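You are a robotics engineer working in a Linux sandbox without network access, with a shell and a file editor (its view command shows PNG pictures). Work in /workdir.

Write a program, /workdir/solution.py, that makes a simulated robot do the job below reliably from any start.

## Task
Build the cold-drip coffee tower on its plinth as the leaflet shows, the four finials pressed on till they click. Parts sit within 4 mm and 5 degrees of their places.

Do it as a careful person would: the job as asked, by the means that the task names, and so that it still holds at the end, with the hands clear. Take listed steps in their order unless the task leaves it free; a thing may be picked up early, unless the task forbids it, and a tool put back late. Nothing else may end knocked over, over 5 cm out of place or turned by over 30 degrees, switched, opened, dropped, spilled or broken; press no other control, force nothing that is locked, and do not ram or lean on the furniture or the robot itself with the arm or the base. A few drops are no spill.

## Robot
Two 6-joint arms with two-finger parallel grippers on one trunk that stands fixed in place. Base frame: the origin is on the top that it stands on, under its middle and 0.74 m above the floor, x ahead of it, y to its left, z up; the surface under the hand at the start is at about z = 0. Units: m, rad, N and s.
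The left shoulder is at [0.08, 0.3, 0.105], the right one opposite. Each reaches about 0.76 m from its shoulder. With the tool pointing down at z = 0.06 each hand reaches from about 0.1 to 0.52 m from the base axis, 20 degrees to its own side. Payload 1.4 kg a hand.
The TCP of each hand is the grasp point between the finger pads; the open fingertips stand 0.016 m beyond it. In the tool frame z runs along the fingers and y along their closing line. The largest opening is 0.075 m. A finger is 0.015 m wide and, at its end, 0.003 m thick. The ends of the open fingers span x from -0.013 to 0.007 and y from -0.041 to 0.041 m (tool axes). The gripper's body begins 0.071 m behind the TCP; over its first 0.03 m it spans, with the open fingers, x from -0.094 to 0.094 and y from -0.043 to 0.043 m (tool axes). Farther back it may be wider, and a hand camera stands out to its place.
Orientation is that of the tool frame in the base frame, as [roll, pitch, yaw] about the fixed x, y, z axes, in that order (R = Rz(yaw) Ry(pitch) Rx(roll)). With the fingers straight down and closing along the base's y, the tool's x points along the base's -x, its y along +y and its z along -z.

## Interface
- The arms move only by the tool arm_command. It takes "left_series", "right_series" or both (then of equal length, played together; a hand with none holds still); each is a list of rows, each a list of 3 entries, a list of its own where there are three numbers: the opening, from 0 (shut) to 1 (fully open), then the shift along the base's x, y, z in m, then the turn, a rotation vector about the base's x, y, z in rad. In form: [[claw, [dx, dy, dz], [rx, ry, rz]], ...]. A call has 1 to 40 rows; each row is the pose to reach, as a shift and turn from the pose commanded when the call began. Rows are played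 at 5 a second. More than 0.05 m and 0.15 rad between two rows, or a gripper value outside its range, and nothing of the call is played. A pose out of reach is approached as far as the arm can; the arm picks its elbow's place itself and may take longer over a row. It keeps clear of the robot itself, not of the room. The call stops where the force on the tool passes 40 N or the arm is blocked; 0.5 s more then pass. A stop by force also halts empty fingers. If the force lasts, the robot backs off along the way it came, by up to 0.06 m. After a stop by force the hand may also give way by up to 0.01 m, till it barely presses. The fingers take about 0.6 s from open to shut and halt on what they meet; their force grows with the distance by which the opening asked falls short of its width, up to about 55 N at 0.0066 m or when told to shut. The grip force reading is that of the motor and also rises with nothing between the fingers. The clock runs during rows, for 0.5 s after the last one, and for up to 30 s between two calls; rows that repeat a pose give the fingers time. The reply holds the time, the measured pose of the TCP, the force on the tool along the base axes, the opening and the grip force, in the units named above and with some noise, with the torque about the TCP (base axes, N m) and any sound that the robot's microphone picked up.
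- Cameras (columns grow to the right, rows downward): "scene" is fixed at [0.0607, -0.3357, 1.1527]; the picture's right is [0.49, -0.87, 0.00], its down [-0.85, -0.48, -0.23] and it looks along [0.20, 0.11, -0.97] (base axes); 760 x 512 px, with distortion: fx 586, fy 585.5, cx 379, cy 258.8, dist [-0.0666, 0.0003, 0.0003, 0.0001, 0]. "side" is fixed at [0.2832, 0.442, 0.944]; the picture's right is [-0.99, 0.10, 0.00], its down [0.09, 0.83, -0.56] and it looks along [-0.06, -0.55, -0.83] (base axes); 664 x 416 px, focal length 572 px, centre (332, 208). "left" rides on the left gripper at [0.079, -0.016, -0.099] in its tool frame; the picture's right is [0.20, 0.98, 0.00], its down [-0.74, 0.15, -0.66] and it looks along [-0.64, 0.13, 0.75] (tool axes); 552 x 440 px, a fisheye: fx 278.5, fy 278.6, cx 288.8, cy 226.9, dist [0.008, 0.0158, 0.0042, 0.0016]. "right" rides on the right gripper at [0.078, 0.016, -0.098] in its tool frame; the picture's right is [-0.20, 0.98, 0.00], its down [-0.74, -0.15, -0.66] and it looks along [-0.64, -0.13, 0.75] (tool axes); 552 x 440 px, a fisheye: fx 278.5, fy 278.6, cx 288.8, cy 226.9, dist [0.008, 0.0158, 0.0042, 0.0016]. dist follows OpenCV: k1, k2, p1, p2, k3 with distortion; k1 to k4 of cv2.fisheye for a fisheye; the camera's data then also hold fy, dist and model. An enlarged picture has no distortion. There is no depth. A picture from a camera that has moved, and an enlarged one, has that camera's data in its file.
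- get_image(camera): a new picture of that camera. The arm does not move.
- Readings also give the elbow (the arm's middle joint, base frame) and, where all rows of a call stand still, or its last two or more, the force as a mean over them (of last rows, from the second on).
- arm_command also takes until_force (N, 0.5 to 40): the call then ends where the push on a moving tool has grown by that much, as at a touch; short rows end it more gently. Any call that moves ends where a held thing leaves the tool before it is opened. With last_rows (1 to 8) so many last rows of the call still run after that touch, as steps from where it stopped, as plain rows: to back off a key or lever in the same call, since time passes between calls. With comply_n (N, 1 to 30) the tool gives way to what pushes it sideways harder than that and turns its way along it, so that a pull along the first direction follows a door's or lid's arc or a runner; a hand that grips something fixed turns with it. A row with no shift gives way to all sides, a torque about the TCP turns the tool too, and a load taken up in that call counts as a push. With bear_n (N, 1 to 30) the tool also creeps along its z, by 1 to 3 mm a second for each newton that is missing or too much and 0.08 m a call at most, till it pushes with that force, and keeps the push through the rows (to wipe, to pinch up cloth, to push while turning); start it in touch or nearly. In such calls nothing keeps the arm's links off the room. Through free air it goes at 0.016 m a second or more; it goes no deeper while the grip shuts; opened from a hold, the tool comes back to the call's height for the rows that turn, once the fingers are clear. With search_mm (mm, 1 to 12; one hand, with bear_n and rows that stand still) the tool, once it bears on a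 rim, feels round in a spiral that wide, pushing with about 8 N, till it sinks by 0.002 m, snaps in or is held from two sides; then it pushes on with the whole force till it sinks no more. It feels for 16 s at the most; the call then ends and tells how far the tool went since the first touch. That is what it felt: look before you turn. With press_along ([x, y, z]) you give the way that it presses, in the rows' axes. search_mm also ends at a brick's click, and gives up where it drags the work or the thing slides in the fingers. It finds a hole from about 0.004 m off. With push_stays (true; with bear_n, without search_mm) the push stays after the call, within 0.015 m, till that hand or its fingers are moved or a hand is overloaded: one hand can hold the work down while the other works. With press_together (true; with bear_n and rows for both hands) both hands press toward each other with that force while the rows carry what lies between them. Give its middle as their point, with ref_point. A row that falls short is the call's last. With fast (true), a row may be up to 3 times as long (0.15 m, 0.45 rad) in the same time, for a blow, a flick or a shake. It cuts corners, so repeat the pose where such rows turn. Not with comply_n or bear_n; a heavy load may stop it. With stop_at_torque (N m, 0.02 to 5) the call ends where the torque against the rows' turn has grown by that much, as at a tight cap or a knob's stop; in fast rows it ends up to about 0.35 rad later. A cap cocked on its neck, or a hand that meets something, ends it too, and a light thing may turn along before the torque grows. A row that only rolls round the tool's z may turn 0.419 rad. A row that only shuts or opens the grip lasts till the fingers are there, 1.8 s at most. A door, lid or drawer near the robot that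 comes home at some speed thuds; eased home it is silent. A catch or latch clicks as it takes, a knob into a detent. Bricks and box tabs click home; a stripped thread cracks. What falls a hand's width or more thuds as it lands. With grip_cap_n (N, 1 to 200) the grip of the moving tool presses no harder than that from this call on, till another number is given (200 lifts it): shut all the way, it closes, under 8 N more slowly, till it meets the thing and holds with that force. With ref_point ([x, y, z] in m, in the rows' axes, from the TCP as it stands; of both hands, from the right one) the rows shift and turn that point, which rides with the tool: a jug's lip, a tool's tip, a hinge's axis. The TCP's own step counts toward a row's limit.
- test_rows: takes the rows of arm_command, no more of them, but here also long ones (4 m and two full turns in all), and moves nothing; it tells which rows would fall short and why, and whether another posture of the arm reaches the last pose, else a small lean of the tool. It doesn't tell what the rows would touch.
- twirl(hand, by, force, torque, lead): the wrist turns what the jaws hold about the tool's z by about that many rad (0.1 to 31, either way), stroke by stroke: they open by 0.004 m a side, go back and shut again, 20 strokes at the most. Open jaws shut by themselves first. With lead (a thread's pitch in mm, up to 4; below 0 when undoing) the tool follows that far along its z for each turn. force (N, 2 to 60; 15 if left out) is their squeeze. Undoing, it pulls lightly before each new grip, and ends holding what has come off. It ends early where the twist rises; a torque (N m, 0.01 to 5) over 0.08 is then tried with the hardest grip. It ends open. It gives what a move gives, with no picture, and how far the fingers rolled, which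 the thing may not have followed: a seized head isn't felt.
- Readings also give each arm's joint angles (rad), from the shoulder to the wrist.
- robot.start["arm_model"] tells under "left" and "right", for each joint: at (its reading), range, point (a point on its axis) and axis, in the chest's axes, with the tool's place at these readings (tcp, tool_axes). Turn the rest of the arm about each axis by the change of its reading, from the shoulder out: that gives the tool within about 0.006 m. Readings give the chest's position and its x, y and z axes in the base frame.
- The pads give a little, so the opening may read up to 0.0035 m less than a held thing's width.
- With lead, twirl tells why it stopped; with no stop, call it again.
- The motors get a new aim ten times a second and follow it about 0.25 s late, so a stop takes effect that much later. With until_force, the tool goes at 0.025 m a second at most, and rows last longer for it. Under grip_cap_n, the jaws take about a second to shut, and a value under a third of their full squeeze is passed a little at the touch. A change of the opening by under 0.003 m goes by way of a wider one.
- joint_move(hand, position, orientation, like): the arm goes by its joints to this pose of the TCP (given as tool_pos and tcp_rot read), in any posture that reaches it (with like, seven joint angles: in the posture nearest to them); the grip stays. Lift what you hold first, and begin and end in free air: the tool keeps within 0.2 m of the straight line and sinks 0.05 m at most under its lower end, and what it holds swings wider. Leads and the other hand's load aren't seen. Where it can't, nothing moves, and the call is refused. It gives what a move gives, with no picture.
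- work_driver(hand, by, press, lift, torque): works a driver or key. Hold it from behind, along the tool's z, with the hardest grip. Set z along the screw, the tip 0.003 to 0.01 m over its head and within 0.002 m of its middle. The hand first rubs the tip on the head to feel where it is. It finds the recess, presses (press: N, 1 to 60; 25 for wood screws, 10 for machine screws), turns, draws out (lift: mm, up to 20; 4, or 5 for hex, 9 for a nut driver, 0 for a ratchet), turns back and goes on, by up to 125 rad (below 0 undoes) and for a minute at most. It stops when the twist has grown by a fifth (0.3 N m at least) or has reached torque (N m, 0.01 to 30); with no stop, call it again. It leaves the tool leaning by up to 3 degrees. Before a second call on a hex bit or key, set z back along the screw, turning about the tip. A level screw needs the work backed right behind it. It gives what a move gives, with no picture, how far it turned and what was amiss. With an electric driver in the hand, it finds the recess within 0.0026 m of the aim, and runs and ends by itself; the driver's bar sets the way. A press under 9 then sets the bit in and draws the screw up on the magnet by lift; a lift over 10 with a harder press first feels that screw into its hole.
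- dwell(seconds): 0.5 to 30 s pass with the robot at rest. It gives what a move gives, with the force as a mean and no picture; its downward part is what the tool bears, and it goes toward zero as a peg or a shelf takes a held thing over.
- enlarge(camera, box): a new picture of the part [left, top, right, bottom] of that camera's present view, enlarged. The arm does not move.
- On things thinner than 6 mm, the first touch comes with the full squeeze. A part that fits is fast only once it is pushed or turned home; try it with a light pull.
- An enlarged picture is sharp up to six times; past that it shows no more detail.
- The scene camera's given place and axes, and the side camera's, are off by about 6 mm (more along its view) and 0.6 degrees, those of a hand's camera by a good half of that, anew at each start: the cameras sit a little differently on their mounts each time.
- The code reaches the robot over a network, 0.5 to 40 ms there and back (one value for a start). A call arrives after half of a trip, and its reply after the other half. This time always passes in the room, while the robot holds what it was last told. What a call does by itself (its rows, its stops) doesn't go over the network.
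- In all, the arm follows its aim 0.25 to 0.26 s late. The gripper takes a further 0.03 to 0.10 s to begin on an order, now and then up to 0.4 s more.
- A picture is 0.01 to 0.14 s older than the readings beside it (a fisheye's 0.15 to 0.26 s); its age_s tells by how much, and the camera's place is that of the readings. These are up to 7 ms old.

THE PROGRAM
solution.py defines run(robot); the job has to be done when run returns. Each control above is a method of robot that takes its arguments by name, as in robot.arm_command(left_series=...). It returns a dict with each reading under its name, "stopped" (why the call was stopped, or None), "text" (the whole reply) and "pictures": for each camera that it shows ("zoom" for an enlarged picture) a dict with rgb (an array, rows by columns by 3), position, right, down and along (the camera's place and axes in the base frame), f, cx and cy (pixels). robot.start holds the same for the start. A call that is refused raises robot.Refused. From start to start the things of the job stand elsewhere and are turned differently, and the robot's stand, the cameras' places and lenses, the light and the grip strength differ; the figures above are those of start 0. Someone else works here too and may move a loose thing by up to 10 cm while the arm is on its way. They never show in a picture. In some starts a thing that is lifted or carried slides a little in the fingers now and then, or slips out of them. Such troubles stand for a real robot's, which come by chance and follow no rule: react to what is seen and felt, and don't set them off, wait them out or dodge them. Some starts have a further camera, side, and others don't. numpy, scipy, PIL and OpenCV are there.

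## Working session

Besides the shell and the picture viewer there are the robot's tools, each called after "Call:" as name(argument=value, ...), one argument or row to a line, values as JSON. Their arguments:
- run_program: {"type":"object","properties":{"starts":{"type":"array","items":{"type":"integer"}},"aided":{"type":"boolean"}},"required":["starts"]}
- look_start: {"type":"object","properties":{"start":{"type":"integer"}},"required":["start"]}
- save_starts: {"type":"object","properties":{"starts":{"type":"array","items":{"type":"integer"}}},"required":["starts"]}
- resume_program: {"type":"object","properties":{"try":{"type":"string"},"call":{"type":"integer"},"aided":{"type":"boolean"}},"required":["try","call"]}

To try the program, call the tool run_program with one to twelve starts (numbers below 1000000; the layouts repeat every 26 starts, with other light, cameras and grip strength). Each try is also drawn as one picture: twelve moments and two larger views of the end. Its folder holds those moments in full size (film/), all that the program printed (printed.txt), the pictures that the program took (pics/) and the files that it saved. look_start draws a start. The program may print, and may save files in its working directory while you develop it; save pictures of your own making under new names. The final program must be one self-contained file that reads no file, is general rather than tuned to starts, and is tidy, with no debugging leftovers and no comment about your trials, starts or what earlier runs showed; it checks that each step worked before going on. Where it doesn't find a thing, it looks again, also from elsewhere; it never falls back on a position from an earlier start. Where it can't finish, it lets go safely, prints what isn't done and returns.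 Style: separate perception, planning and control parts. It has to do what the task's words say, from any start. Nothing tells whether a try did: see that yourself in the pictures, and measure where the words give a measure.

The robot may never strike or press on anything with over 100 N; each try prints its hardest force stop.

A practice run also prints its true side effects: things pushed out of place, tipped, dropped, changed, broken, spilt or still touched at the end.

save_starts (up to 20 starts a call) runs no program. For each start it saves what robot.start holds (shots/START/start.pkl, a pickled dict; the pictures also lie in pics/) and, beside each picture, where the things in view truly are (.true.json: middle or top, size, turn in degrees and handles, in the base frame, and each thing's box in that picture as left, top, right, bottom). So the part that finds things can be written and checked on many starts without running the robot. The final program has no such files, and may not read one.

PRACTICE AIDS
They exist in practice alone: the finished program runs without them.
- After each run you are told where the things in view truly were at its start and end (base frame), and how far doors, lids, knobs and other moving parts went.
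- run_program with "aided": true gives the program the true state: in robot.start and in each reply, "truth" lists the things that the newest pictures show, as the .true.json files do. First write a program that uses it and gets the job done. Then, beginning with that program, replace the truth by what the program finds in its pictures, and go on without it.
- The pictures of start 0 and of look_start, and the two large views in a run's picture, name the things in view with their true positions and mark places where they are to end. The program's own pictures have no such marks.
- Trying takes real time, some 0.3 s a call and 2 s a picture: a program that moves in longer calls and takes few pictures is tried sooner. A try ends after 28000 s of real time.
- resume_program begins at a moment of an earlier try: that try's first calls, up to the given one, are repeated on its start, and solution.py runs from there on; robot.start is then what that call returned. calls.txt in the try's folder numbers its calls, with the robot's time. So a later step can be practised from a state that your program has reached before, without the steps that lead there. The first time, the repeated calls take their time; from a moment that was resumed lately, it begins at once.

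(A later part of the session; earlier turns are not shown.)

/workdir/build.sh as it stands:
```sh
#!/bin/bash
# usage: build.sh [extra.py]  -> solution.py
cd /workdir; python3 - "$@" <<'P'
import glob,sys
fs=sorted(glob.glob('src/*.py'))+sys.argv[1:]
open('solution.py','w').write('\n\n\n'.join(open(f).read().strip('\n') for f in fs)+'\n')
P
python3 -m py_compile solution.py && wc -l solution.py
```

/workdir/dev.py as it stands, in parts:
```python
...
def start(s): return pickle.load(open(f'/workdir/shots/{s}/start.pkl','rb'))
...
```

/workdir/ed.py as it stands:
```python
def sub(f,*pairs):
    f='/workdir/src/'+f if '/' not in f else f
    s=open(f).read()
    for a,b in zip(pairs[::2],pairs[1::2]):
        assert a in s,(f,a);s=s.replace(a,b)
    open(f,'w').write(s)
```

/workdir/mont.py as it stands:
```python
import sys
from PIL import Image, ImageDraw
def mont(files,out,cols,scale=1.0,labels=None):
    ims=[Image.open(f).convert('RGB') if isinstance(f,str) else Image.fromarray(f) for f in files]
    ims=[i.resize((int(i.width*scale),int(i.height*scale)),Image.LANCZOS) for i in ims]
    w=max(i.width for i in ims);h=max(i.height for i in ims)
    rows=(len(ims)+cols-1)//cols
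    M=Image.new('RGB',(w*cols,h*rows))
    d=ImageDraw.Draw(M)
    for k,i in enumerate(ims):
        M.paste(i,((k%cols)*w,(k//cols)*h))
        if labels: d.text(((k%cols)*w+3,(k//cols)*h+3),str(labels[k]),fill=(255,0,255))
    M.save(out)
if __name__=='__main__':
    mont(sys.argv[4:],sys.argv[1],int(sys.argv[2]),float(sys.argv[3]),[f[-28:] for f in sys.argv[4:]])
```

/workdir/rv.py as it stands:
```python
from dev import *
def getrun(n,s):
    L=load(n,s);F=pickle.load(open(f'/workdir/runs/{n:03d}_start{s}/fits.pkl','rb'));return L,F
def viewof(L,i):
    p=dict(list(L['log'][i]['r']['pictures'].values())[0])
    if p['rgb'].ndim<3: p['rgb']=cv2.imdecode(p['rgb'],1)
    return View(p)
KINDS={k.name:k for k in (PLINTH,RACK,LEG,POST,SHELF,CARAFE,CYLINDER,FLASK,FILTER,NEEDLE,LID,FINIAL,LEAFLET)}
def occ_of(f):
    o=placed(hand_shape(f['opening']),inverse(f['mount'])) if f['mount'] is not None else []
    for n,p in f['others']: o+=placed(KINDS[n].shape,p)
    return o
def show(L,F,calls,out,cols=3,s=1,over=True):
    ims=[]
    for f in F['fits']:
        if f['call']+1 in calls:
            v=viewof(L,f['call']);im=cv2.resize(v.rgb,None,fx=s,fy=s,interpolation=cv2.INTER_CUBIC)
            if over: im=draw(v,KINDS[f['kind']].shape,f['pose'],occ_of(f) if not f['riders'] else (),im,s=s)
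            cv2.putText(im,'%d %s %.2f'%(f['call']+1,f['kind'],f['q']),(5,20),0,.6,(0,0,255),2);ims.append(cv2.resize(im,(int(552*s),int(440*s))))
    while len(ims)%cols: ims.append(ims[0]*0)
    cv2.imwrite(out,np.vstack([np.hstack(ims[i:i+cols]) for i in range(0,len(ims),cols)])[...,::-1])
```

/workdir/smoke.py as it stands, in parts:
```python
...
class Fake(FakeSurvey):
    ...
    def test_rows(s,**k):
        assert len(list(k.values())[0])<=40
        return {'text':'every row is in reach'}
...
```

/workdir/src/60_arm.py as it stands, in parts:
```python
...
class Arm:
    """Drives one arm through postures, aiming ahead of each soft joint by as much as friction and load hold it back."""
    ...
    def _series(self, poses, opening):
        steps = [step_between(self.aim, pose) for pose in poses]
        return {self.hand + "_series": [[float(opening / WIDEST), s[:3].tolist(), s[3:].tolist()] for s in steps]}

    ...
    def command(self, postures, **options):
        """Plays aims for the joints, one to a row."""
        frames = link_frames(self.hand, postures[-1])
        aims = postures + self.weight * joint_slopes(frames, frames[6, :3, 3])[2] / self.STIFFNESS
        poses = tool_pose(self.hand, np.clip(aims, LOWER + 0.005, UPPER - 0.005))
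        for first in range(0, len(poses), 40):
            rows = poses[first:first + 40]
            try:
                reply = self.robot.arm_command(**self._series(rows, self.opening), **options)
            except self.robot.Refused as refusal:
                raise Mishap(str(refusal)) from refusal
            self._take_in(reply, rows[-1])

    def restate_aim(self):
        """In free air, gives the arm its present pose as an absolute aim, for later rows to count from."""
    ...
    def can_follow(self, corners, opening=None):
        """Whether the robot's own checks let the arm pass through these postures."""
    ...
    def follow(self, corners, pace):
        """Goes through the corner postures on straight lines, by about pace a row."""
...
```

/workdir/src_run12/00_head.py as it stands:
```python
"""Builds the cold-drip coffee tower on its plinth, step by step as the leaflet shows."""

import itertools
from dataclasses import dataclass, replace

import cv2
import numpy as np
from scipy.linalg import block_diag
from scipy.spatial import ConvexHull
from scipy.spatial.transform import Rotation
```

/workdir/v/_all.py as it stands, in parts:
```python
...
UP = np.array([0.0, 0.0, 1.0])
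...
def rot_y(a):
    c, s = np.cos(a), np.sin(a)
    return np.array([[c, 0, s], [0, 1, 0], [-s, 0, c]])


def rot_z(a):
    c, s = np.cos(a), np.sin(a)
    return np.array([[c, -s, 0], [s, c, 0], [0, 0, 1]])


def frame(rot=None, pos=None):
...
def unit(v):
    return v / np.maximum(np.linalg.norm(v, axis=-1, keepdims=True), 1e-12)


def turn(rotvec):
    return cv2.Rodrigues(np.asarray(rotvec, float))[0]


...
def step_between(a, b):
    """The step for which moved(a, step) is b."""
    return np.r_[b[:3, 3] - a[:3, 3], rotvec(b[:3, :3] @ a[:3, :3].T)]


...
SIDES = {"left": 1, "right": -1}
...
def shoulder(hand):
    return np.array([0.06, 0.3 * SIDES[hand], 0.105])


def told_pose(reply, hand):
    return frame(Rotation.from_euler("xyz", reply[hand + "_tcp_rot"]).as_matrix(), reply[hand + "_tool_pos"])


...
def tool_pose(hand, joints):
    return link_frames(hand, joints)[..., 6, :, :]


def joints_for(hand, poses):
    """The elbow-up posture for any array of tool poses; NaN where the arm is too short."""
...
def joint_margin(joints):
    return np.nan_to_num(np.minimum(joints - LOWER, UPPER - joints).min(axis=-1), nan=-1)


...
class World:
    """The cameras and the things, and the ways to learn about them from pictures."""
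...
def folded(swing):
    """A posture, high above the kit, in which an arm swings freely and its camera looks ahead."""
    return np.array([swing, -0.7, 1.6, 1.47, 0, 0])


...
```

```bash
cd /workdir && awk '$1>=940 && $1<=1000' runs/014_start33/notes.txt | cut -c1-150
```

```text
941     see ri lid* 0.73 222 [ 0.  -0.  -0.1] [ 1.  2. -0.]
942     see ri water flask 0.62 673 [-0.2 -0.3 -0.3] [ 2.  6. -0.]
944     see ri lid* 0.77 221 [ 0.1  0.  -0. ] [ 1.  1. -0.]
945     see ri water flask 0.60 684 [-0.4 -0.2  0.2] [-0.  2.  0.]
946     see ri valve needle 0.68 209 [ 0.2  0.  -0.2] [-1.  6. -0.]
947     see le water flask 0.72 600 [-0.3 -0.9 -1.2] [ 3. -4. -1.]
947     see le valve needle 0.77 181 [ 0.7 -2.6 -0.4] [ 0.  2. -0.]
947     see le lid* 0.81 207 [ 0.7 -1.1 -0.7] [-0.  2. -0.]
947   second view True
948    settle 3.1 [ 0.3  2.7 -2.9 -0.3  1.3  2.6]
949    settle 1.3 [  0.2   1.1  -1.4  -1.9   2.6 -10.4]
950    settle 1.9 [  1.    1.1  -2.  -12.4   1.    2.9]
951    settle 1.8 [ -0.3   1.7  -1.3  -0.7  -0.2 -13.5]
952    settle 1.9 [  0.6   1.5   3.1   5.7  -8.  -17.8]
953    settle 1.0 [ -0.7  -0.5   0.4 -14.8  -2.7  -2.3]
954    settle 0.9 [ -0.3   0.7  -0.9  -6.9   5.3 -13. ]
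954   before belief-truth held [-5.   0.8  0.4] support [-5.4  0.5  0.5]
955   entered -7.7 [  0.1   3.7   7.7   2.6 -14.8  -6.4]
956   down [  0.2   2.  -18.1  -6.8   2.4   0.4] [1.5, -1.5, 0.5]
957   down [-0.2  0.9 -8.3 -7.4  5.3  0.2] [1.7, -1.0, 1.7]
958   down [ -2.   -0.2  -4.6 -16.1  30.8  -1.7] [-0.4, 0.0, 3.6]
960     see ri lid* 0.63 205 [-0.1  0.1  0.1] [ 4.  2. -0.]
961     see ri water flask 0.63 640 [-0.1 -0.8 -0.1] [-1.  1. -0.]
962     see le water flask 0.74 604 [-0.1  0.3  0.1] [ 0. -2.  0.]
962     see le valve needle 0.65 92 [ 0.1 -0.5  0.4] [-2.  7. -0.]
962     see le lid* 0.75 214 [ 0.1 -1.4 -1.1] [ 1.  2. -0.]
962   second view True
962   home? 5.2 False
964     see ri lid* 0.75 221 [0.2 0.1 0.2] [ 4. -1. -0.]
965     see ri water flask 0.60 693 [-0.6  0.7 -0.1] [-1.  2.  0.]
966     see ri valve needle 0.68 204 [ 0.6  0.2 -0.7] [-3.  7. -0.]
967     see le water flask 0.74 642 [-0.2  0.7  0.3] [ 0. -1.  0.]
967     see le valve needle 0.78 181 [ 0.4 -1.6 -0. ] [ 2. -2. -0.]
967     see le lid* 0.79 209 [ 0.4 -0.7 -0.6] [ 2.  3. -0.]
967   second view True
968    settle 3.5 [-0.8  3.2 -2.7 -9.  -5.3  6.4]
969    settle 4.2 [ -1.2   4.    1.2   6.4  -9.7 -12.6]
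970    settle 2.1 [  1.4  -1.5   0.2   1.4  -6.4 -37.3]
971    settle 2.4 [  1.6  -1.7   0.1  -1.3  -8.9 -36. ]
972    settle 1.7 [  1.5  -0.5  -0.4  -5.5  -6.7 -27.5]
973    settle 0.7 [  0.1   0.6   0.    1.4   0.3 -35.8]
973   before belief-truth held [-5.3 -0.2  0.6] support [-5.4  0.3  0.6]
974   entered -7.1 [  0.8   2.9   7.1   3.  -17.7 -33.5]
975   down [ -0.5   2.  -17.7  -6.7   3.3  -2.4] [0.4, -0.2, 1.9]
976   down [-0.4  1.3 -8.3 -8.3  4.9 -2. ] [1.5, -1.2, 1.5]
977   down [ -2.3  -0.4  -3.9 -15.8  28.8  -2.3] [0.3, -1.3, 0.7]
979     see ri lid* 0.65 203 [0.1 0.1 0.2] [4. 1. 0.]
980     see ri water flask 0.65 639 [ 0.5 -1.   0.3] [-0.  8. -0.]
981     see le water flask 0.73 607 [0.4 0.4 0.3] [0. 5. 1.]
981     see le valve needle 0.67 88 [ 0.2 -0.4  0.3] [-1.  4.  0.]
981     see le lid* 0.79 213 [-0.  -0.8 -0.3] [ 2.  3. -0.]
981   second view True
981   home? 3.9 False
983     see ri lid* 0.76 221 [0.2 0.1 0.1] [ 3. -2.  0.]
984     see ri water flask 0.61 684 [-0.4 -0.4 -0.2] [ 1.  1. -0.]
985     see ri valve needle 0.67 206 [ 0.9  0.3 -0.8] [-1.  6. -0.]
986     see le water flask 0.73 644 [-0.7  0.6  0. ] [ 0. -2. -1.]
986     see le valve needle 0.76 180 [ 0.3 -1.3 -0.1] [ 3. -2. -0.]
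986     see le lid* 0.82 208 [ 0.4 -0.6 -0.6] [-2.  4. -0.]
986   second view True
987    settle 1.7 [-0.3  1.3 -2.2  0.1 -0.8  4.6]
988    settle 3.2 [ 0.3  3.2  0.7  6.9 -5.   4. ]
989    settle 1.6 [-0.7  1.4 -0.9 -0.   4.6 -2.8]
990    settle 0.4 [ -0.2  -0.   -1.   -1.6   3.2 -12.2]
990   before belief-truth held [-4.9  0.2  0.6] support [-5.3  0.1  0.7]
991   entered -8.5 [  0.4   2.2   8.5  10.1 -20.3 -13.5]
992   down [ -0.6   3.  -17.   -0.8   2.6   3.2] [1.1, -1.3, 2.1]
993   down [-0.3  1.6 -7.9 -3.2  7.1  1.4] [2.2, -1.7, 2.1]
994   down [ -1.4   1.2  -6.3 -15.3  32.7   1.3] [0.4, 0.4, 3.3]
996     see ri lid* 0.75 221 [0.  0.1 0.2] [ 4. -0.  0.]
997     see ri water flask 0.60 692 [-0.6  0.4  0.1] [1. 1. 0.]
998     see ri valve needle 0.65 196 [ 0.5  0.2 -0.5] [-4.  9. -0.]
999     see le water flask 0.74 643 [-0.3  0.6  0.1] [ 0. -2. -0.]
999     see le valve needle 0.77 180 [ 0.3 -1.1 -0.1] [ 3. -4. -0.]
999     see le lid* 0.87 208 [ 0.2 -0.6 -0.3] [-0.  5. -0.]
999   second view True
1000    settle 4.8 [-1.   4.7 -0.8  1.2 -4.1 10.6]
```

```bash
cd /workdir && cat > j1.py <<'E'
from rv import *
L,F=getrun(14,33)
for i in range(952,962):
    e=L['log'][i]; r=e['r']
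    if 'right_joint angles' in r:
        t=[x for x in r.get('truth',[]) if 'lid' in x['name'] or 'needle' in x['name'] or 'flask' in x['name']]
        print(i+1,e['name'],np.round(r['right_joint angles'],3),np.round(r['right_tool_pos'],4),[(x['name'][:7],x['centre']) for x in t])
show(L,F,[946,947,959,960,961,962],'v/a.png',4,0.7)
E
python3 j1.py
```

```text
953 arm_command [ 0.387 -0.55   0.     1.58   1.237  1.538  0.072] [ 0.2577 -0.2099  0.32  ] [('wide wa', [0.264, -0.209, 0.222]), ('valve n', [0.264, -0.21, 0.239]), ('flask l', [0.265, -0.209, 0.3])]
954 arm_command [ 0.382 -0.555  0.     1.58   1.237  1.536  0.058] [ 0.2573 -0.2116  0.3214] [('wide wa', [0.264, -0.209, 0.222]), ('valve n', [0.264, -0.21, 0.239]), ('flask l', [0.264, -0.211, 0.302])]
955 arm_command [ 0.368 -0.559  0.     1.616  1.236  1.531  0.049] [ 0.2574 -0.2143  0.3097] [('wide wa', [0.264, -0.209, 0.222]), ('valve n', [0.263, -0.211, 0.239]), ('flask l', [0.264, -0.214, 0.29])]
956 arm_command [ 0.389 -0.599  0.     1.686  1.187  1.548  0.066] [ 0.2566 -0.2122  0.3015] [('wide wa', [0.264, -0.209, 0.222]), ('valve n', [0.263, -0.21, 0.239]), ('flask l', [0.264, -0.212, 0.282])]
957 arm_command [ 0.394 -0.623  0.     1.745  1.148  1.552  0.072] [ 0.2569 -0.2111  0.2917] [('wide wa', [0.264, -0.209, 0.222]), ('valve n', [0.264, -0.21, 0.239]), ('flask l', [0.264, -0.211, 0.272])]
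958 arm_command [ 0.401 -0.654  0.     1.792  1.105  1.557  0.073] [ 0.258  -0.2102  0.2879] [('wide wa', [0.264, -0.209, 0.222]), ('valve n', [0.265, -0.21, 0.239]), ('flask l', [0.266, -0.21, 0.268])]
959 arm_command [ 0.391 -0.656  0.     1.791  1.105  1.548  0.068] [ 0.2582 -0.2112  0.2888] [('wide wa', [0.264, -0.209, 0.222]), ('valve n', [0.264, -0.21, 0.239]), ('flask l', [0.265, -0.21, 0.269])]
```

```bash
cd /workdir; for s in 26 28 29 30 33 35 36 37; do echo "== $s"; awk '$1<1080' runs/014_start$s/notes.txt | grep "upset\|heard [^s]" | cut -c1-110 | head -8; done; awk '$1>=712 && $1<=742' runs/014_start35/notes.txt | cut -c1-150; python3 - <<'E'
from rv import *
L,F=getrun(14,35)
for i in range(716,726):
    e=L['log'][i]; r=e['r']
    if 'right_joint angles' in r:
        t=[x for x in r.get('truth',[]) if 'shelf' in x['name']]
        print(i+1,e['name'],len(e['args'].get('right_series',[])),r['clock'],np.round(r['right_tool_pos'],3),r['right_grip_width'],r['right_force'],r.get('heard'),[(x['centre']) for x in t])
E
```

```text
== 26
749   upset right finial 0.74 0.87 [  0.1   0.1  -0.2 -33.3   6.    5.6]
== 28
== 29
235   upset right wooden leg 0.82 0.91 [ 0.3 -0.5  1.   3.4  0.7  7.8]
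366   heard thud
== 30
== 33
588   upset right shelf 0.27 0.79 [ -0.4  -6.    3.6 -15.5  -4.3 -11.3]
== 35
== 36
730   upset right finial 0.85 0.93 [ -1.1   1.4   0.3 -38.9   1.2  -6.5]
== 37
681   upset right shelf 0.48 0.88 [ -1.   -4.4   0.3 135.9  -2.8  35.5]
712     see ri shelf 0.98 407 [-0.1 -0.6  0.4] [0. 2. 1.]
714     see ri shelf 0.96 387 [-0.1  0.2  0.3] [-1. -1.  0.]
715    settle 2.1 [-2.1 -0.3  0.3 -3.5  8.1  1.6]
716    settle 1.6 [-1.3  0.   1.7 -4.7 -0.8 -2.4]
717   grip shelf 0.0517 52.4
718     see ri shelf* 0.96 370 [ 2.1 -1.2 -0.2] [ 0. -2. 17.]
720     see ri shelf* 0.95 371 [ 0.3 -0.5 -0.2] [-2.  1. -5.]
723 MISHAP stopped in row 10 (right hand): the held thing left the tool; the commanded pose is now the measured one
725   LOST shelf 0.0 [ 0.257 -0.322  0.206]
736 survey 1.7 {}
739     see le plinth 0.64 495 [  3.6 -10.5  -7.8] [-20.  -2.   7.]
740     see le plinth 0.62 502 [ 0.5 -0.7 -0.7] [-5. -1.  1.]
742 STEP shelf right 0.48 30 0.053 True
717 arm_command 6 827.7 [ 0.267 -0.336  0.02 ] 0.0517 [-1.4, -0.1, 2.2] None [[0.264, -0.174, 0.109], [0.244, -0.367, 0.005]]
719 arm_command 9 830.3 [ 0.267 -0.336  0.041] 0.0517 [0.0, 0.4, -1.2] None [[0.264, -0.174, 0.109], [0.243, -0.368, 0.026]]
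723 arm_command 37 834.1 [ 0.261 -0.321  0.208] 0.0 [-0.6, 0.1, 1.9] None [[0.264, -0.174, 0.109], [0.26, -0.359, 0.005]]
724 arm_command 0 835.5 [ 0.261 -0.321  0.208] 0.0 [0.0, 1.5, -0.6] None [[0.264, -0.174, 0.109], [0.26, -0.359, 0.005]]
725 arm_command 4 836.8 [ 0.262 -0.32   0.208] 0.0 [0.3, 0.1, 0.4] None [[0.264, -0.174, 0.109], [0.26, -0.359, 0.005]]
726 arm_command 4 838.1 [ 0.262 -0.321  0.208] 0.0646 [-0.2, 0.0, -0.9] None [[0.264, -0.174, 0.109], [0.26, -0.359, 0.005]]
```

```bash
cd /workdir && for s in 26 28 29 30 33 35 36 37; do echo "== $s"; awk '$1<1080' runs/014_start$s/notes.txt | awk '/STEP/{if(l)print l; l=$1" "$3" "$4" "$5" "$6" "$7" "$8" "$9" |"} /entered/{l=l" e"$3} /home\?/{l=l" h"$3} /second view False/{l=l" noview"} /placed/{l=l" P"$3$4" "$NF} END{print l}' | awk '{n=gsub(/ e-?[0-9]/,"&"); if(n!=1 || /noview/ || /False/) print}' | cut -c1-200; done
```

```text
== 26
== 28
== 29
328 shelf left 0.92 8 0.058 True  |
== 30
589 shelf left 0.21 8 0.053 [0.42 0.175] |
== 33
570 shelf right 0.22 10 0.058 [ 0.105 |
924 lid right 0.56 48 0.022 True  | e-7.7 h5.2 e-7.1 h3.9 e-8.5 e-8.3 e-6.4 h5.0 e-7.0 e-0.4 e-8.6 e-8.3
== 35
264 wooden leg left 0.52 30 0.017 True | e-0.3 e0.9 e-7.9 h1.8 P[True,True] 0.8
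606 brass post left 0.37 16 0.014 [0.24 |
680 shelf right 0.21 10 0.058 [ 0.24 |
707 shelf right 0.53 30 0.053 True  |
== 36
255 wooden leg left 1.07 24 0.017 True | e-8.3 noview h-0.5 P[True,True] 0.3
== 37
203 wooden leg left 1.01 30 0.017 True | noview e-6.3 noview h-0.9 P[True,True] 0.3
253 wooden leg right 0.91 36 0.017 True | e-2.5 e-3.0 e-1.1 e-1.3 e-1.2 e-2.9 e-8.7 h-0.7 P[True,True] 0.3
665 shelf right 0.16 20 0.053 [ 0.15 |
```

```bash
cd /workdir && cat dev.py | head -70; cat > j2.py <<'E'
from rv import *
L,F=getrun(14,33)
for i in range(903,922):
    e=L['log'][i]; r=e['r']
    print(i+1,e['name'],list(e['args'])[:1],[np.round(joints_for(h,told_pose(r,h)),2) for h in SIDES] if 'left_tool_pos' in r else r['text'][:100] if e['name']=='test_rows' else '')
E
python3 j2.py; grep STEP runs/014_start33/notes.txt | tail -4
```

```text
import glob,pickle,sys,time,os,json
os.environ.setdefault('OMP_NUM_THREADS','1')
_src=''.join(open(f).read()+'\n\n' for f in sorted(glob.glob('/workdir/src/*.py')))
_src+=open('/workdir/rec.py').read()
open('/workdir/v/_all.py','w').write(_src)
exec(compile(_src,'/workdir/v/_all.py','exec'))
from mont import mont
import xlib as xl
np.set_printoptions(precision=4,suppress=True,linewidth=200)
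def load(n,s='*'): return pickle.load(open(sorted(glob.glob(f'/workdir/runs/{n:03d}_start{s}/log.pkl'))[0],'rb'))
def pics(L,pre=''):
    return [(l['tag'],list(l['r']['pictures'].values())[0],l) for l in L['log'] if l['tag'] and l['tag'].startswith(pre) and l['r'].get('pictures')]
def draw(view,shape,pose,occ=(),im=None,col=(255,0,0),s=2,crop=False):
    if im is None: im=cv2.resize(view.rgb,None,fx=s,fy=s,interpolation=cv2.INTER_CUBIC)
    l=outline_of(view,shape,pose,occ)
    for u in (l.pixels+0.5)*s-0.5: cv2.circle(im,tuple(np.rint(u*8).astype(int).tolist()),8,col,-1,cv2.LINE_AA,3)
    if crop and len(l.pixels):
        a=np.maximum(l.pixels.min(0)*s-25,0).astype(int);b=(l.pixels.max(0)*s+25).astype(int);im=im[a[1]:b[1],a[0]:b[0]]
    return im
def cov_world(C,sig):
    R=np.kron(np.eye(2),C[:3,:3].T);return R@np.diag(np.square(sig))@R.T
def truth(s):
    T={}
    for f in glob.glob(f'/workdir/shots/{s}/pics/*.true.json'):
        for t in json.load(open(f))['things']: T[(t['name'],tuple(t['centre']))]=t
    return list(T.values())
def start(s): return pickle.load(open(f'/workdir/shots/{s}/start.pkl','rb'))
def rack_of(T):
    n=[t for t in T if t['name']=='valve needle'][0];R=rot_z(np.radians(n['yaw']));return frame(R,np.r_[n['centre'][:2],0]-R@[.105,0,0])
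SURV=[(8,0),(8,3),(8,9),(9,1),(9,2),(9,5),(9,7),(9,10),(9,12)]
KN={'wooden leg':LEG,'brass post':POST,'tower shelf':SHELF,'carafe':CARAFE,'narrow coffee cylinder':CYLINDER,'wide water flask':FLASK,'drip filter':FILTER,'valve needle':NEEDLE,'flask lid':LID}
def tpose(t): return frame(rot_z(np.radians(t['yaw'])),[*t['centre'][:2],t['foot_top_z'][0]])
class FakeSurvey:
    def __init__(s,r,n): s.L=load(r,n);s.start=s.L['start'];s.n=0
    def get_image(s,camera): return {'pictures':{camera:pics(s.L,'scene 1.7' if camera=='scene' else 'side')[0][1]}}
    def enlarge(s,camera,box):
        s.n+=1;c=np.array(box).reshape(2,2).mean(0);T=pics(s.L,'tile')
        t,p,l=min(T,key=lambda x:np.abs((np.array(x[2]['args']['box']).reshape(2,2).mean(0)-c)/[111,75]).max())
        tb=np.array(l['args']['box']).reshape(2,2);k=760/222;b=(np.array(box).reshape(2,2)-tb[0])*k
        if np.abs((tb.mean(0)-c)/[111,75]).max()>.8: return {'pictures':{'zoom':pics(s.L,'scene 1.7')[0][1]}}
        b=np.clip(b,0,[760,511]).astype(int);return {'pictures':{'zoom':{**p,'rgb':p['rgb'][b[0,1]:b[1,1],b[0,0]:b[1,0]],'cx':p['cx']-b[0,0],'cy':p['cy']-b[0,1]}}}
904 arm_command ['left_series'] [array([-1.18,  0.36,  1.01,  0.64,  0.05, -0.02]), array([-1.71, -0.7 ,  1.59,  1.48,  0.  ,  0.  ])]
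905 enlarge ['camera'] 
906 enlarge ['camera'] 
907 enlarge ['camera'] 
908 enlarge ['camera'] 
909 get_image ['camera'] 
910 test_rows ['left_series'] every row is in reach
911 arm_command ['left_series'] [array([-1.18,  0.32,  1.04,  0.68,  0.04, -0.02]), array([-1.71, -0.7 ,  1.59,  1.48,  0.  ,  0.  ])]
912 arm_command ['left_series'] [array([-1.18,  0.32,  1.04,  0.68,  0.04, -0.02]), array([-1.71, -0.7 ,  1.59,  1.48,  0.  ,  0.  ])]
913 arm_command ['right_series'] [array([-1.18,  0.32,  1.04,  0.68,  0.04, -0.02]), array([-1.69, -0.7 ,  1.6 ,  1.47,  0.01,  0.01])]
914 get_image ['camera'] 
915 test_rows ['left_series'] every row is in reach
916 arm_command ['left_series'] [array([-1.18, -0.71,  1.62,  1.46, -0.01,  0.01]), array([-1.69, -0.7 ,  1.59,  1.48,  0.01,  0.01])]
917 joint_move ['hand'] [array([-1.18, -0.71,  1.62,  1.46, -0.01,  0.01]), array([-1.69, -0.7 ,  1.6 ,  1.48,  0.01,  0.01])]
918 test_rows ['left_series'] every row is in reach
919 arm_command ['left_series'] [array([-1.21, -0.7 ,  1.6 ,  1.48,  0.01, -0.01]), array([-1.69, -0.7 ,  1.6 ,  1.48,  0.01,  0.01])]
920 enlarge ['camera'] 
921 enlarge ['camera'] 
922 test_rows ['right_series'] right hand would fall short: row 16, 17 (row 16: the arm would meet the robot's body; short by 0.027
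924 STEP lid right 0.56 48 0.022 True
1091 STEP lid right 0.58 48 0.022 True
1409 STEP lid right 0.58 48 0.022 True
1717 STEP lid right 0.58 48 0.022 True
```

```bash
cd /workdir && cat ed.py && cat src/00_head.py src/10_geom.py && cat smoke.py
```

```text
def sub(f,*pairs):
    f='/workdir/src/'+f if '/' not in f else f
    s=open(f).read()
    for a,b in zip(pairs[::2],pairs[1::2]):
        assert a in s,(f,a);s=s.replace(a,b)
    open(f,'w').write(s)
"""Builds the cold-drip coffee tower on its plinth, step by step as the leaflet shows."""

import itertools
from contextlib import suppress
from dataclasses import dataclass, replace

import cv2
import numpy as np
from scipy.linalg import block_diag
from scipy.sparse.csgraph import dijkstra
from scipy.spatial import ConvexHull
from scipy.spatial.transform import Rotation
# ---------------------------------------------------------------- geometry

UP = np.array([0.0, 0.0, 1.0])


def rot_x(a):
    c, s = np.cos(a), np.sin(a)
    return np.array([[1, 0, 0], [0, c, -s], [0, s, c]])


def rot_y(a):
    c, s = np.cos(a), np.sin(a)
    return np.array([[c, 0, s], [0, 1, 0], [-s, 0, c]])


def rot_z(a):
    c, s = np.cos(a), np.sin(a)
    return np.array([[c, -s, 0], [s, c, 0], [0, 0, 1]])


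def frame(rot=None, pos=None):
    m = np.eye(4)
    if rot is not None:
        m[:3, :3] = rot
    if pos is not None:
        m[:3, 3] = pos
    return m


def spin(angle):
    return frame(rot_z(angle))


def skew(v):
    """The matrix of the cross product with v."""
    return np.array([[0, -v[2], v[1]], [v[2], 0, -v[0]], [-v[1], v[0], 0]])


def carried(lever):
    """How a step of a frame shows at a point that lies lever away from its origin."""
    return np.block([[np.eye(3), -skew(lever)], [np.zeros((3, 3)), np.eye(3)]])


def variances(*deviations):
    return np.diag(np.square(np.concatenate([np.atleast_1d(d) for d in deviations])))


def shift(x, y, z):
    return frame(pos=(x, y, z))


def inverse(m):
    return frame(m[:3, :3].T, -m[:3, :3].T @ m[:3, 3])


def apply(m, points):
    return np.asarray(points, float) @ m[:3, :3].T + m[:3, 3]


def apply_each(frames, point):
    return frames[..., :3, :3] @ np.asarray(point, float) + frames[..., :3, 3]


def unit(v):
    return v / np.maximum(np.linalg.norm(v, axis=-1, keepdims=True), 1e-12)


def turn(rotvec):
    return cv2.Rodrigues(np.asarray(rotvec, float))[0]


def rotvec(rot):
    return Rotation.from_matrix(rot).as_rotvec()


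def moved(m, step):
    """The frame m shifted by step[:3] and turned about its own origin by step[3:], in its parent's axes."""
    return frame(turn(step[3:]) @ m[:3, :3], m[:3, 3] + step[:3])


def step_between(a, b):
    """The step for which moved(a, step) is b."""
    return np.r_[b[:3, 3] - a[:3, 3], rotvec(b[:3, :3] @ a[:3, :3].T)]


def yaw_of(m):
    return np.arctan2(m[1, 0], m[0, 0])


def lean_of(m):
    return np.arccos(np.clip(m[2, 2], -1, 1))


def wrap(angle, period=2 * np.pi):
    return (angle + period / 2) % period - period / 2


def aligning(a, b):
    """The least rotation that takes the direction a to the direction b."""
    axis = np.cross(a, b)
    return turn(unit(axis) * np.arctan2(np.linalg.norm(axis), np.dot(a, b)))
from dev import *
import dev,traceback,copy
G=dev.__dict__
class Fake(FakeSurvey):
    class Refused(Exception): pass
    def __init__(s,r,n):
        super().__init__(r,n);s.aim={h:told_pose(s.start,h) for h in SIDES};s.q={h:joints_for(h,s.aim[h]) for h in SIDES};s.w={h:.075 for h in SIDES};s.t=0;s.calls=0;s.pics=0;s.log=[];s.truth=None;s.worst=(1,'')
    def reply(s):
        r={'stopped':None,'text':''}
        for h in SIDES:
            T=tool_pose(h,s.q[h]);r.update({h+'_tool_pos':T[:3,3],h+'_tcp_rot':Rotation.from_matrix(T[:3,:3]).as_euler('xyz'),h+'_grip_width':s.w[h],h+'_finger_force':0,h+'_force':0,h+'_joint angles':s.q[h]})
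        return r
    def arm_command(s,grip_cap_n=None,**k):
        (key,rows),=k.items();h=key.split('_')[0];base=s.aim[h];H=s.b.hands[h];s.calls+=1;s.t+=len(rows)*.2+.5;s.log.append(0);s.b.calls=s.calls
        for o,d,r in rows:
            P=moved(base,np.r_[d,r]);st=step_between(s.aim[h],P)
            if np.linalg.norm(st[:3])>.05 or np.linalg.norm(st[3:])>.15: raise s.Refused('row too long %s'%st)
            s.aim[h]=P;a=joints_for(h,P);F=link_frames(h,a);a=a-H.arm.weight*joint_slopes(F,F[6,:3,3])[2]/H.arm.STIFFNESS;f=H.arm.friction(a);s.q[h]=np.clip(s.q[h],a-f,a+f)
            s.w[h]=o*.075 if o>0 else H.grasp.width-.001
        r=s.reply()
        if H.load and H.load.kind is FINIAL and H.camera.tool()[2,3]>.19 and (tool_pose(h,s.q[h])@H.in_tool)[2,3]<.203+.003: r['heard']='snap'
        return r
    def joint_move(s,hand,position,orientation,like):
        s.aim[hand]=frame(Rotation.from_euler('xyz',orientation).as_matrix(),position);return s.reply()
    def test_rows(s,**k):
        assert len(list(k.values())[0])<=40
        return {'text':'every row is in reach'}
def fake_fit(view,shape,pose,cov,occ=()):
    l=outline_of(view,shape,pose,occ);rows=np.einsum('ni,nij->nj',l.normals,l.motion)*3
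    return Fit(pose,rows.T@rows,np.zeros(6),.95,l.points)
def go(r,n,hook=None):
    t=time.time();R=Fake(r,n);G['_REC'][:]=[R];G['_NOTES'].clear();G['note_fit']=G['note_state']=lambda *a:None
    b=R.b=Builder(R);G['fit_pose']=real_fit
    try:
        b.begin();print(n,'missing',[k.name for k in b.finder.missing()],'plinth',b.plinth.pose[:2,3].round(2),'%.0fs'%(time.time()-t))
        G['fit_pose']=fake_fit;b.world.clutter=[]
        for t_ in truth(n):
            k=KN.get(t_['name'])
            if k in b.finder.missing() and all(np.linalg.norm(x.pose[:2,3]-t_['centre'][:2])>.02 for x in b.world.of_kind(k)): b.world.add(k,tpose(t_),on_table(.002))
        def zoom(c,*a):
            R.pics+=1;v=copy.copy(c.lens)
            if c.name in SIDES: v.told_pose=tool_pose(c.name,c.joints)@c.told_mount
            return v
        b.world.zoom=zoom;b.finder.take_stock=lambda c:None
        if hook: hook(b,R)
        b.build()
    except Exception: print(traceback.format_exc()[-300:])
    b.finish()
    N=G['_NOTES'];print(' done',sum(s.body is not None for s in b.steps),'calls',R.calls,'pics',R.pics,'sim %.0f'%R.t,'cpu %.0f'%(time.time()-t),'noview',sum('second view False' in x for x in N))
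    print('  ',' '.join('%s%s:%s/%s%s'%(x.split()[-6+1+0][:0],x.split('STEP ')[1].split()[-5 if 'True' in x else 0][0],x.split()[-4],x.split()[-3],'' if 'True' in x else '!') for x in N if 'STEP' in x))
    for x in N:
        if 'MISHAP' in x: print('  ',x[:150])
    open(f'/workdir/v/smoke{n}.txt','w').write('\n'.join(N));sys.stdout.flush()
    return b,R
real_fit=fit_pose
if __name__=='__main__':
    for r,n in SURV:
        if str(n) in sys.argv[1:]: go(r,n)
```

```bash
cd /workdir && python3 - <<'E'
from ed import sub
sub('60_arm.py','''        steps = [step_between(self.aim, pose) for pose in poses]
        return {''','''        """Rows for these poses, whose turns run on smoothly past half a turn."""
        steps = np.array([step_between(self.aim, pose) for pose in poses])
        for before, step in itertools.pairwise(steps):
            other_way = step[3:] - 2 * np.pi * unit(step[3:])
            step[3:] = min(step[3:], other_way, key=lambda option: np.linalg.norm(option - before[3:]))
        return {''',
'''        for first in range(0, len(poses), 40):
            rows = poses[first:first + 40]
''','''        while len(poses):
            turns = np.cumsum([np.linalg.norm(step_between(*pair)[3:]) for pair in itertools.pairwise(poses[:40])])
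            rows, poses = np.split(poses, [1 + np.count_nonzero(turns < 2.4)])
''')
E
cat > e10.py <<'E'
def run(robot):
    import re
    w = World(robot)
    rng = np.random.default_rng(int(abs(robot.start['left_tool_pos'][0]) * 1e6 + abs(robot.start['right_force'][0]) * 1e4))
    arms = {h: Arm(robot, w.hands[h]) for h in SIDES}
    for a in arms.values():
        a.follow([folded(0)], 0.035)
        a.follow([folded(1.5 * SIDES[a.hand])], 0.035)
        a.restate_aim()
    out = []
    for hand in SIDES:
        a = arms[hand]
        a.follow([folded(0)], 0.035)
        print(a.can_follow([folded(2.4), folded(-2.4)]), a.can_follow([folded(-2.4), folded(0)]))
        n = 0
        while n < 130:
            pole = rng.random() < 0.3
            c = np.zeros(3) if pole else shoulder(hand) * [1, 1, 0]
            ang = rng.uniform(-2.4, 2.4) if not pole else rng.uniform(-0.6, 2.4) * SIDES[hand]
            d = np.array([np.cos(ang), np.sin(ang), 0])
            z = rng.uniform(0.014, 0.09) if rng.random() < 0.75 else rng.uniform(0.09, 0.3)
            R = rot_z(rng.uniform(-np.pi, np.pi)) @ rot_y(np.pi - np.radians(rng.uniform(-30, 50)))
            rs = np.linspace(0.22, 0.06, 33)
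            poses = np.array([frame(R, c + d * r + z * UP) for r in rs])
            q = joints_for(hand, poses)
            ok = np.cumprod(joint_margin(q) > 0.01).astype(bool)
            ok[1:] &= np.cumprod(np.abs(np.diff(q, axis=0)).max(axis=1) < 0.3).astype(bool)
            if ok.sum() < 10:
                continue
            q, poses = q[ok], poses[ok]
            lead = np.r_[[folded(q[0, 0] / 2), folded(q[0, 0])], np.linspace(folded(q[0, 0]), q[0], 6)[1:-1]]
            opening = rng.choice([0.035, 0.075])
            try:
                r = robot.test_rows(**a._series(np.r_[tool_pose(hand, lead), poses], opening))
            except robot.Refused as e:
                out.append(dict(hand=hand, refused=str(e)))
                n += 1
                continue
            out.append(dict(hand=hand, q=q, opening=opening, text=r['text'], lead=len(lead), pole=pole))
            n += 1
        a.follow([folded(1.5 * SIDES[hand])], 0.035)
    import pickle
    pickle.dump(out, open('keep.pkl', 'wb'))
E
./build.sh rec.py e10.py
```

```text
2255 solution.py
```

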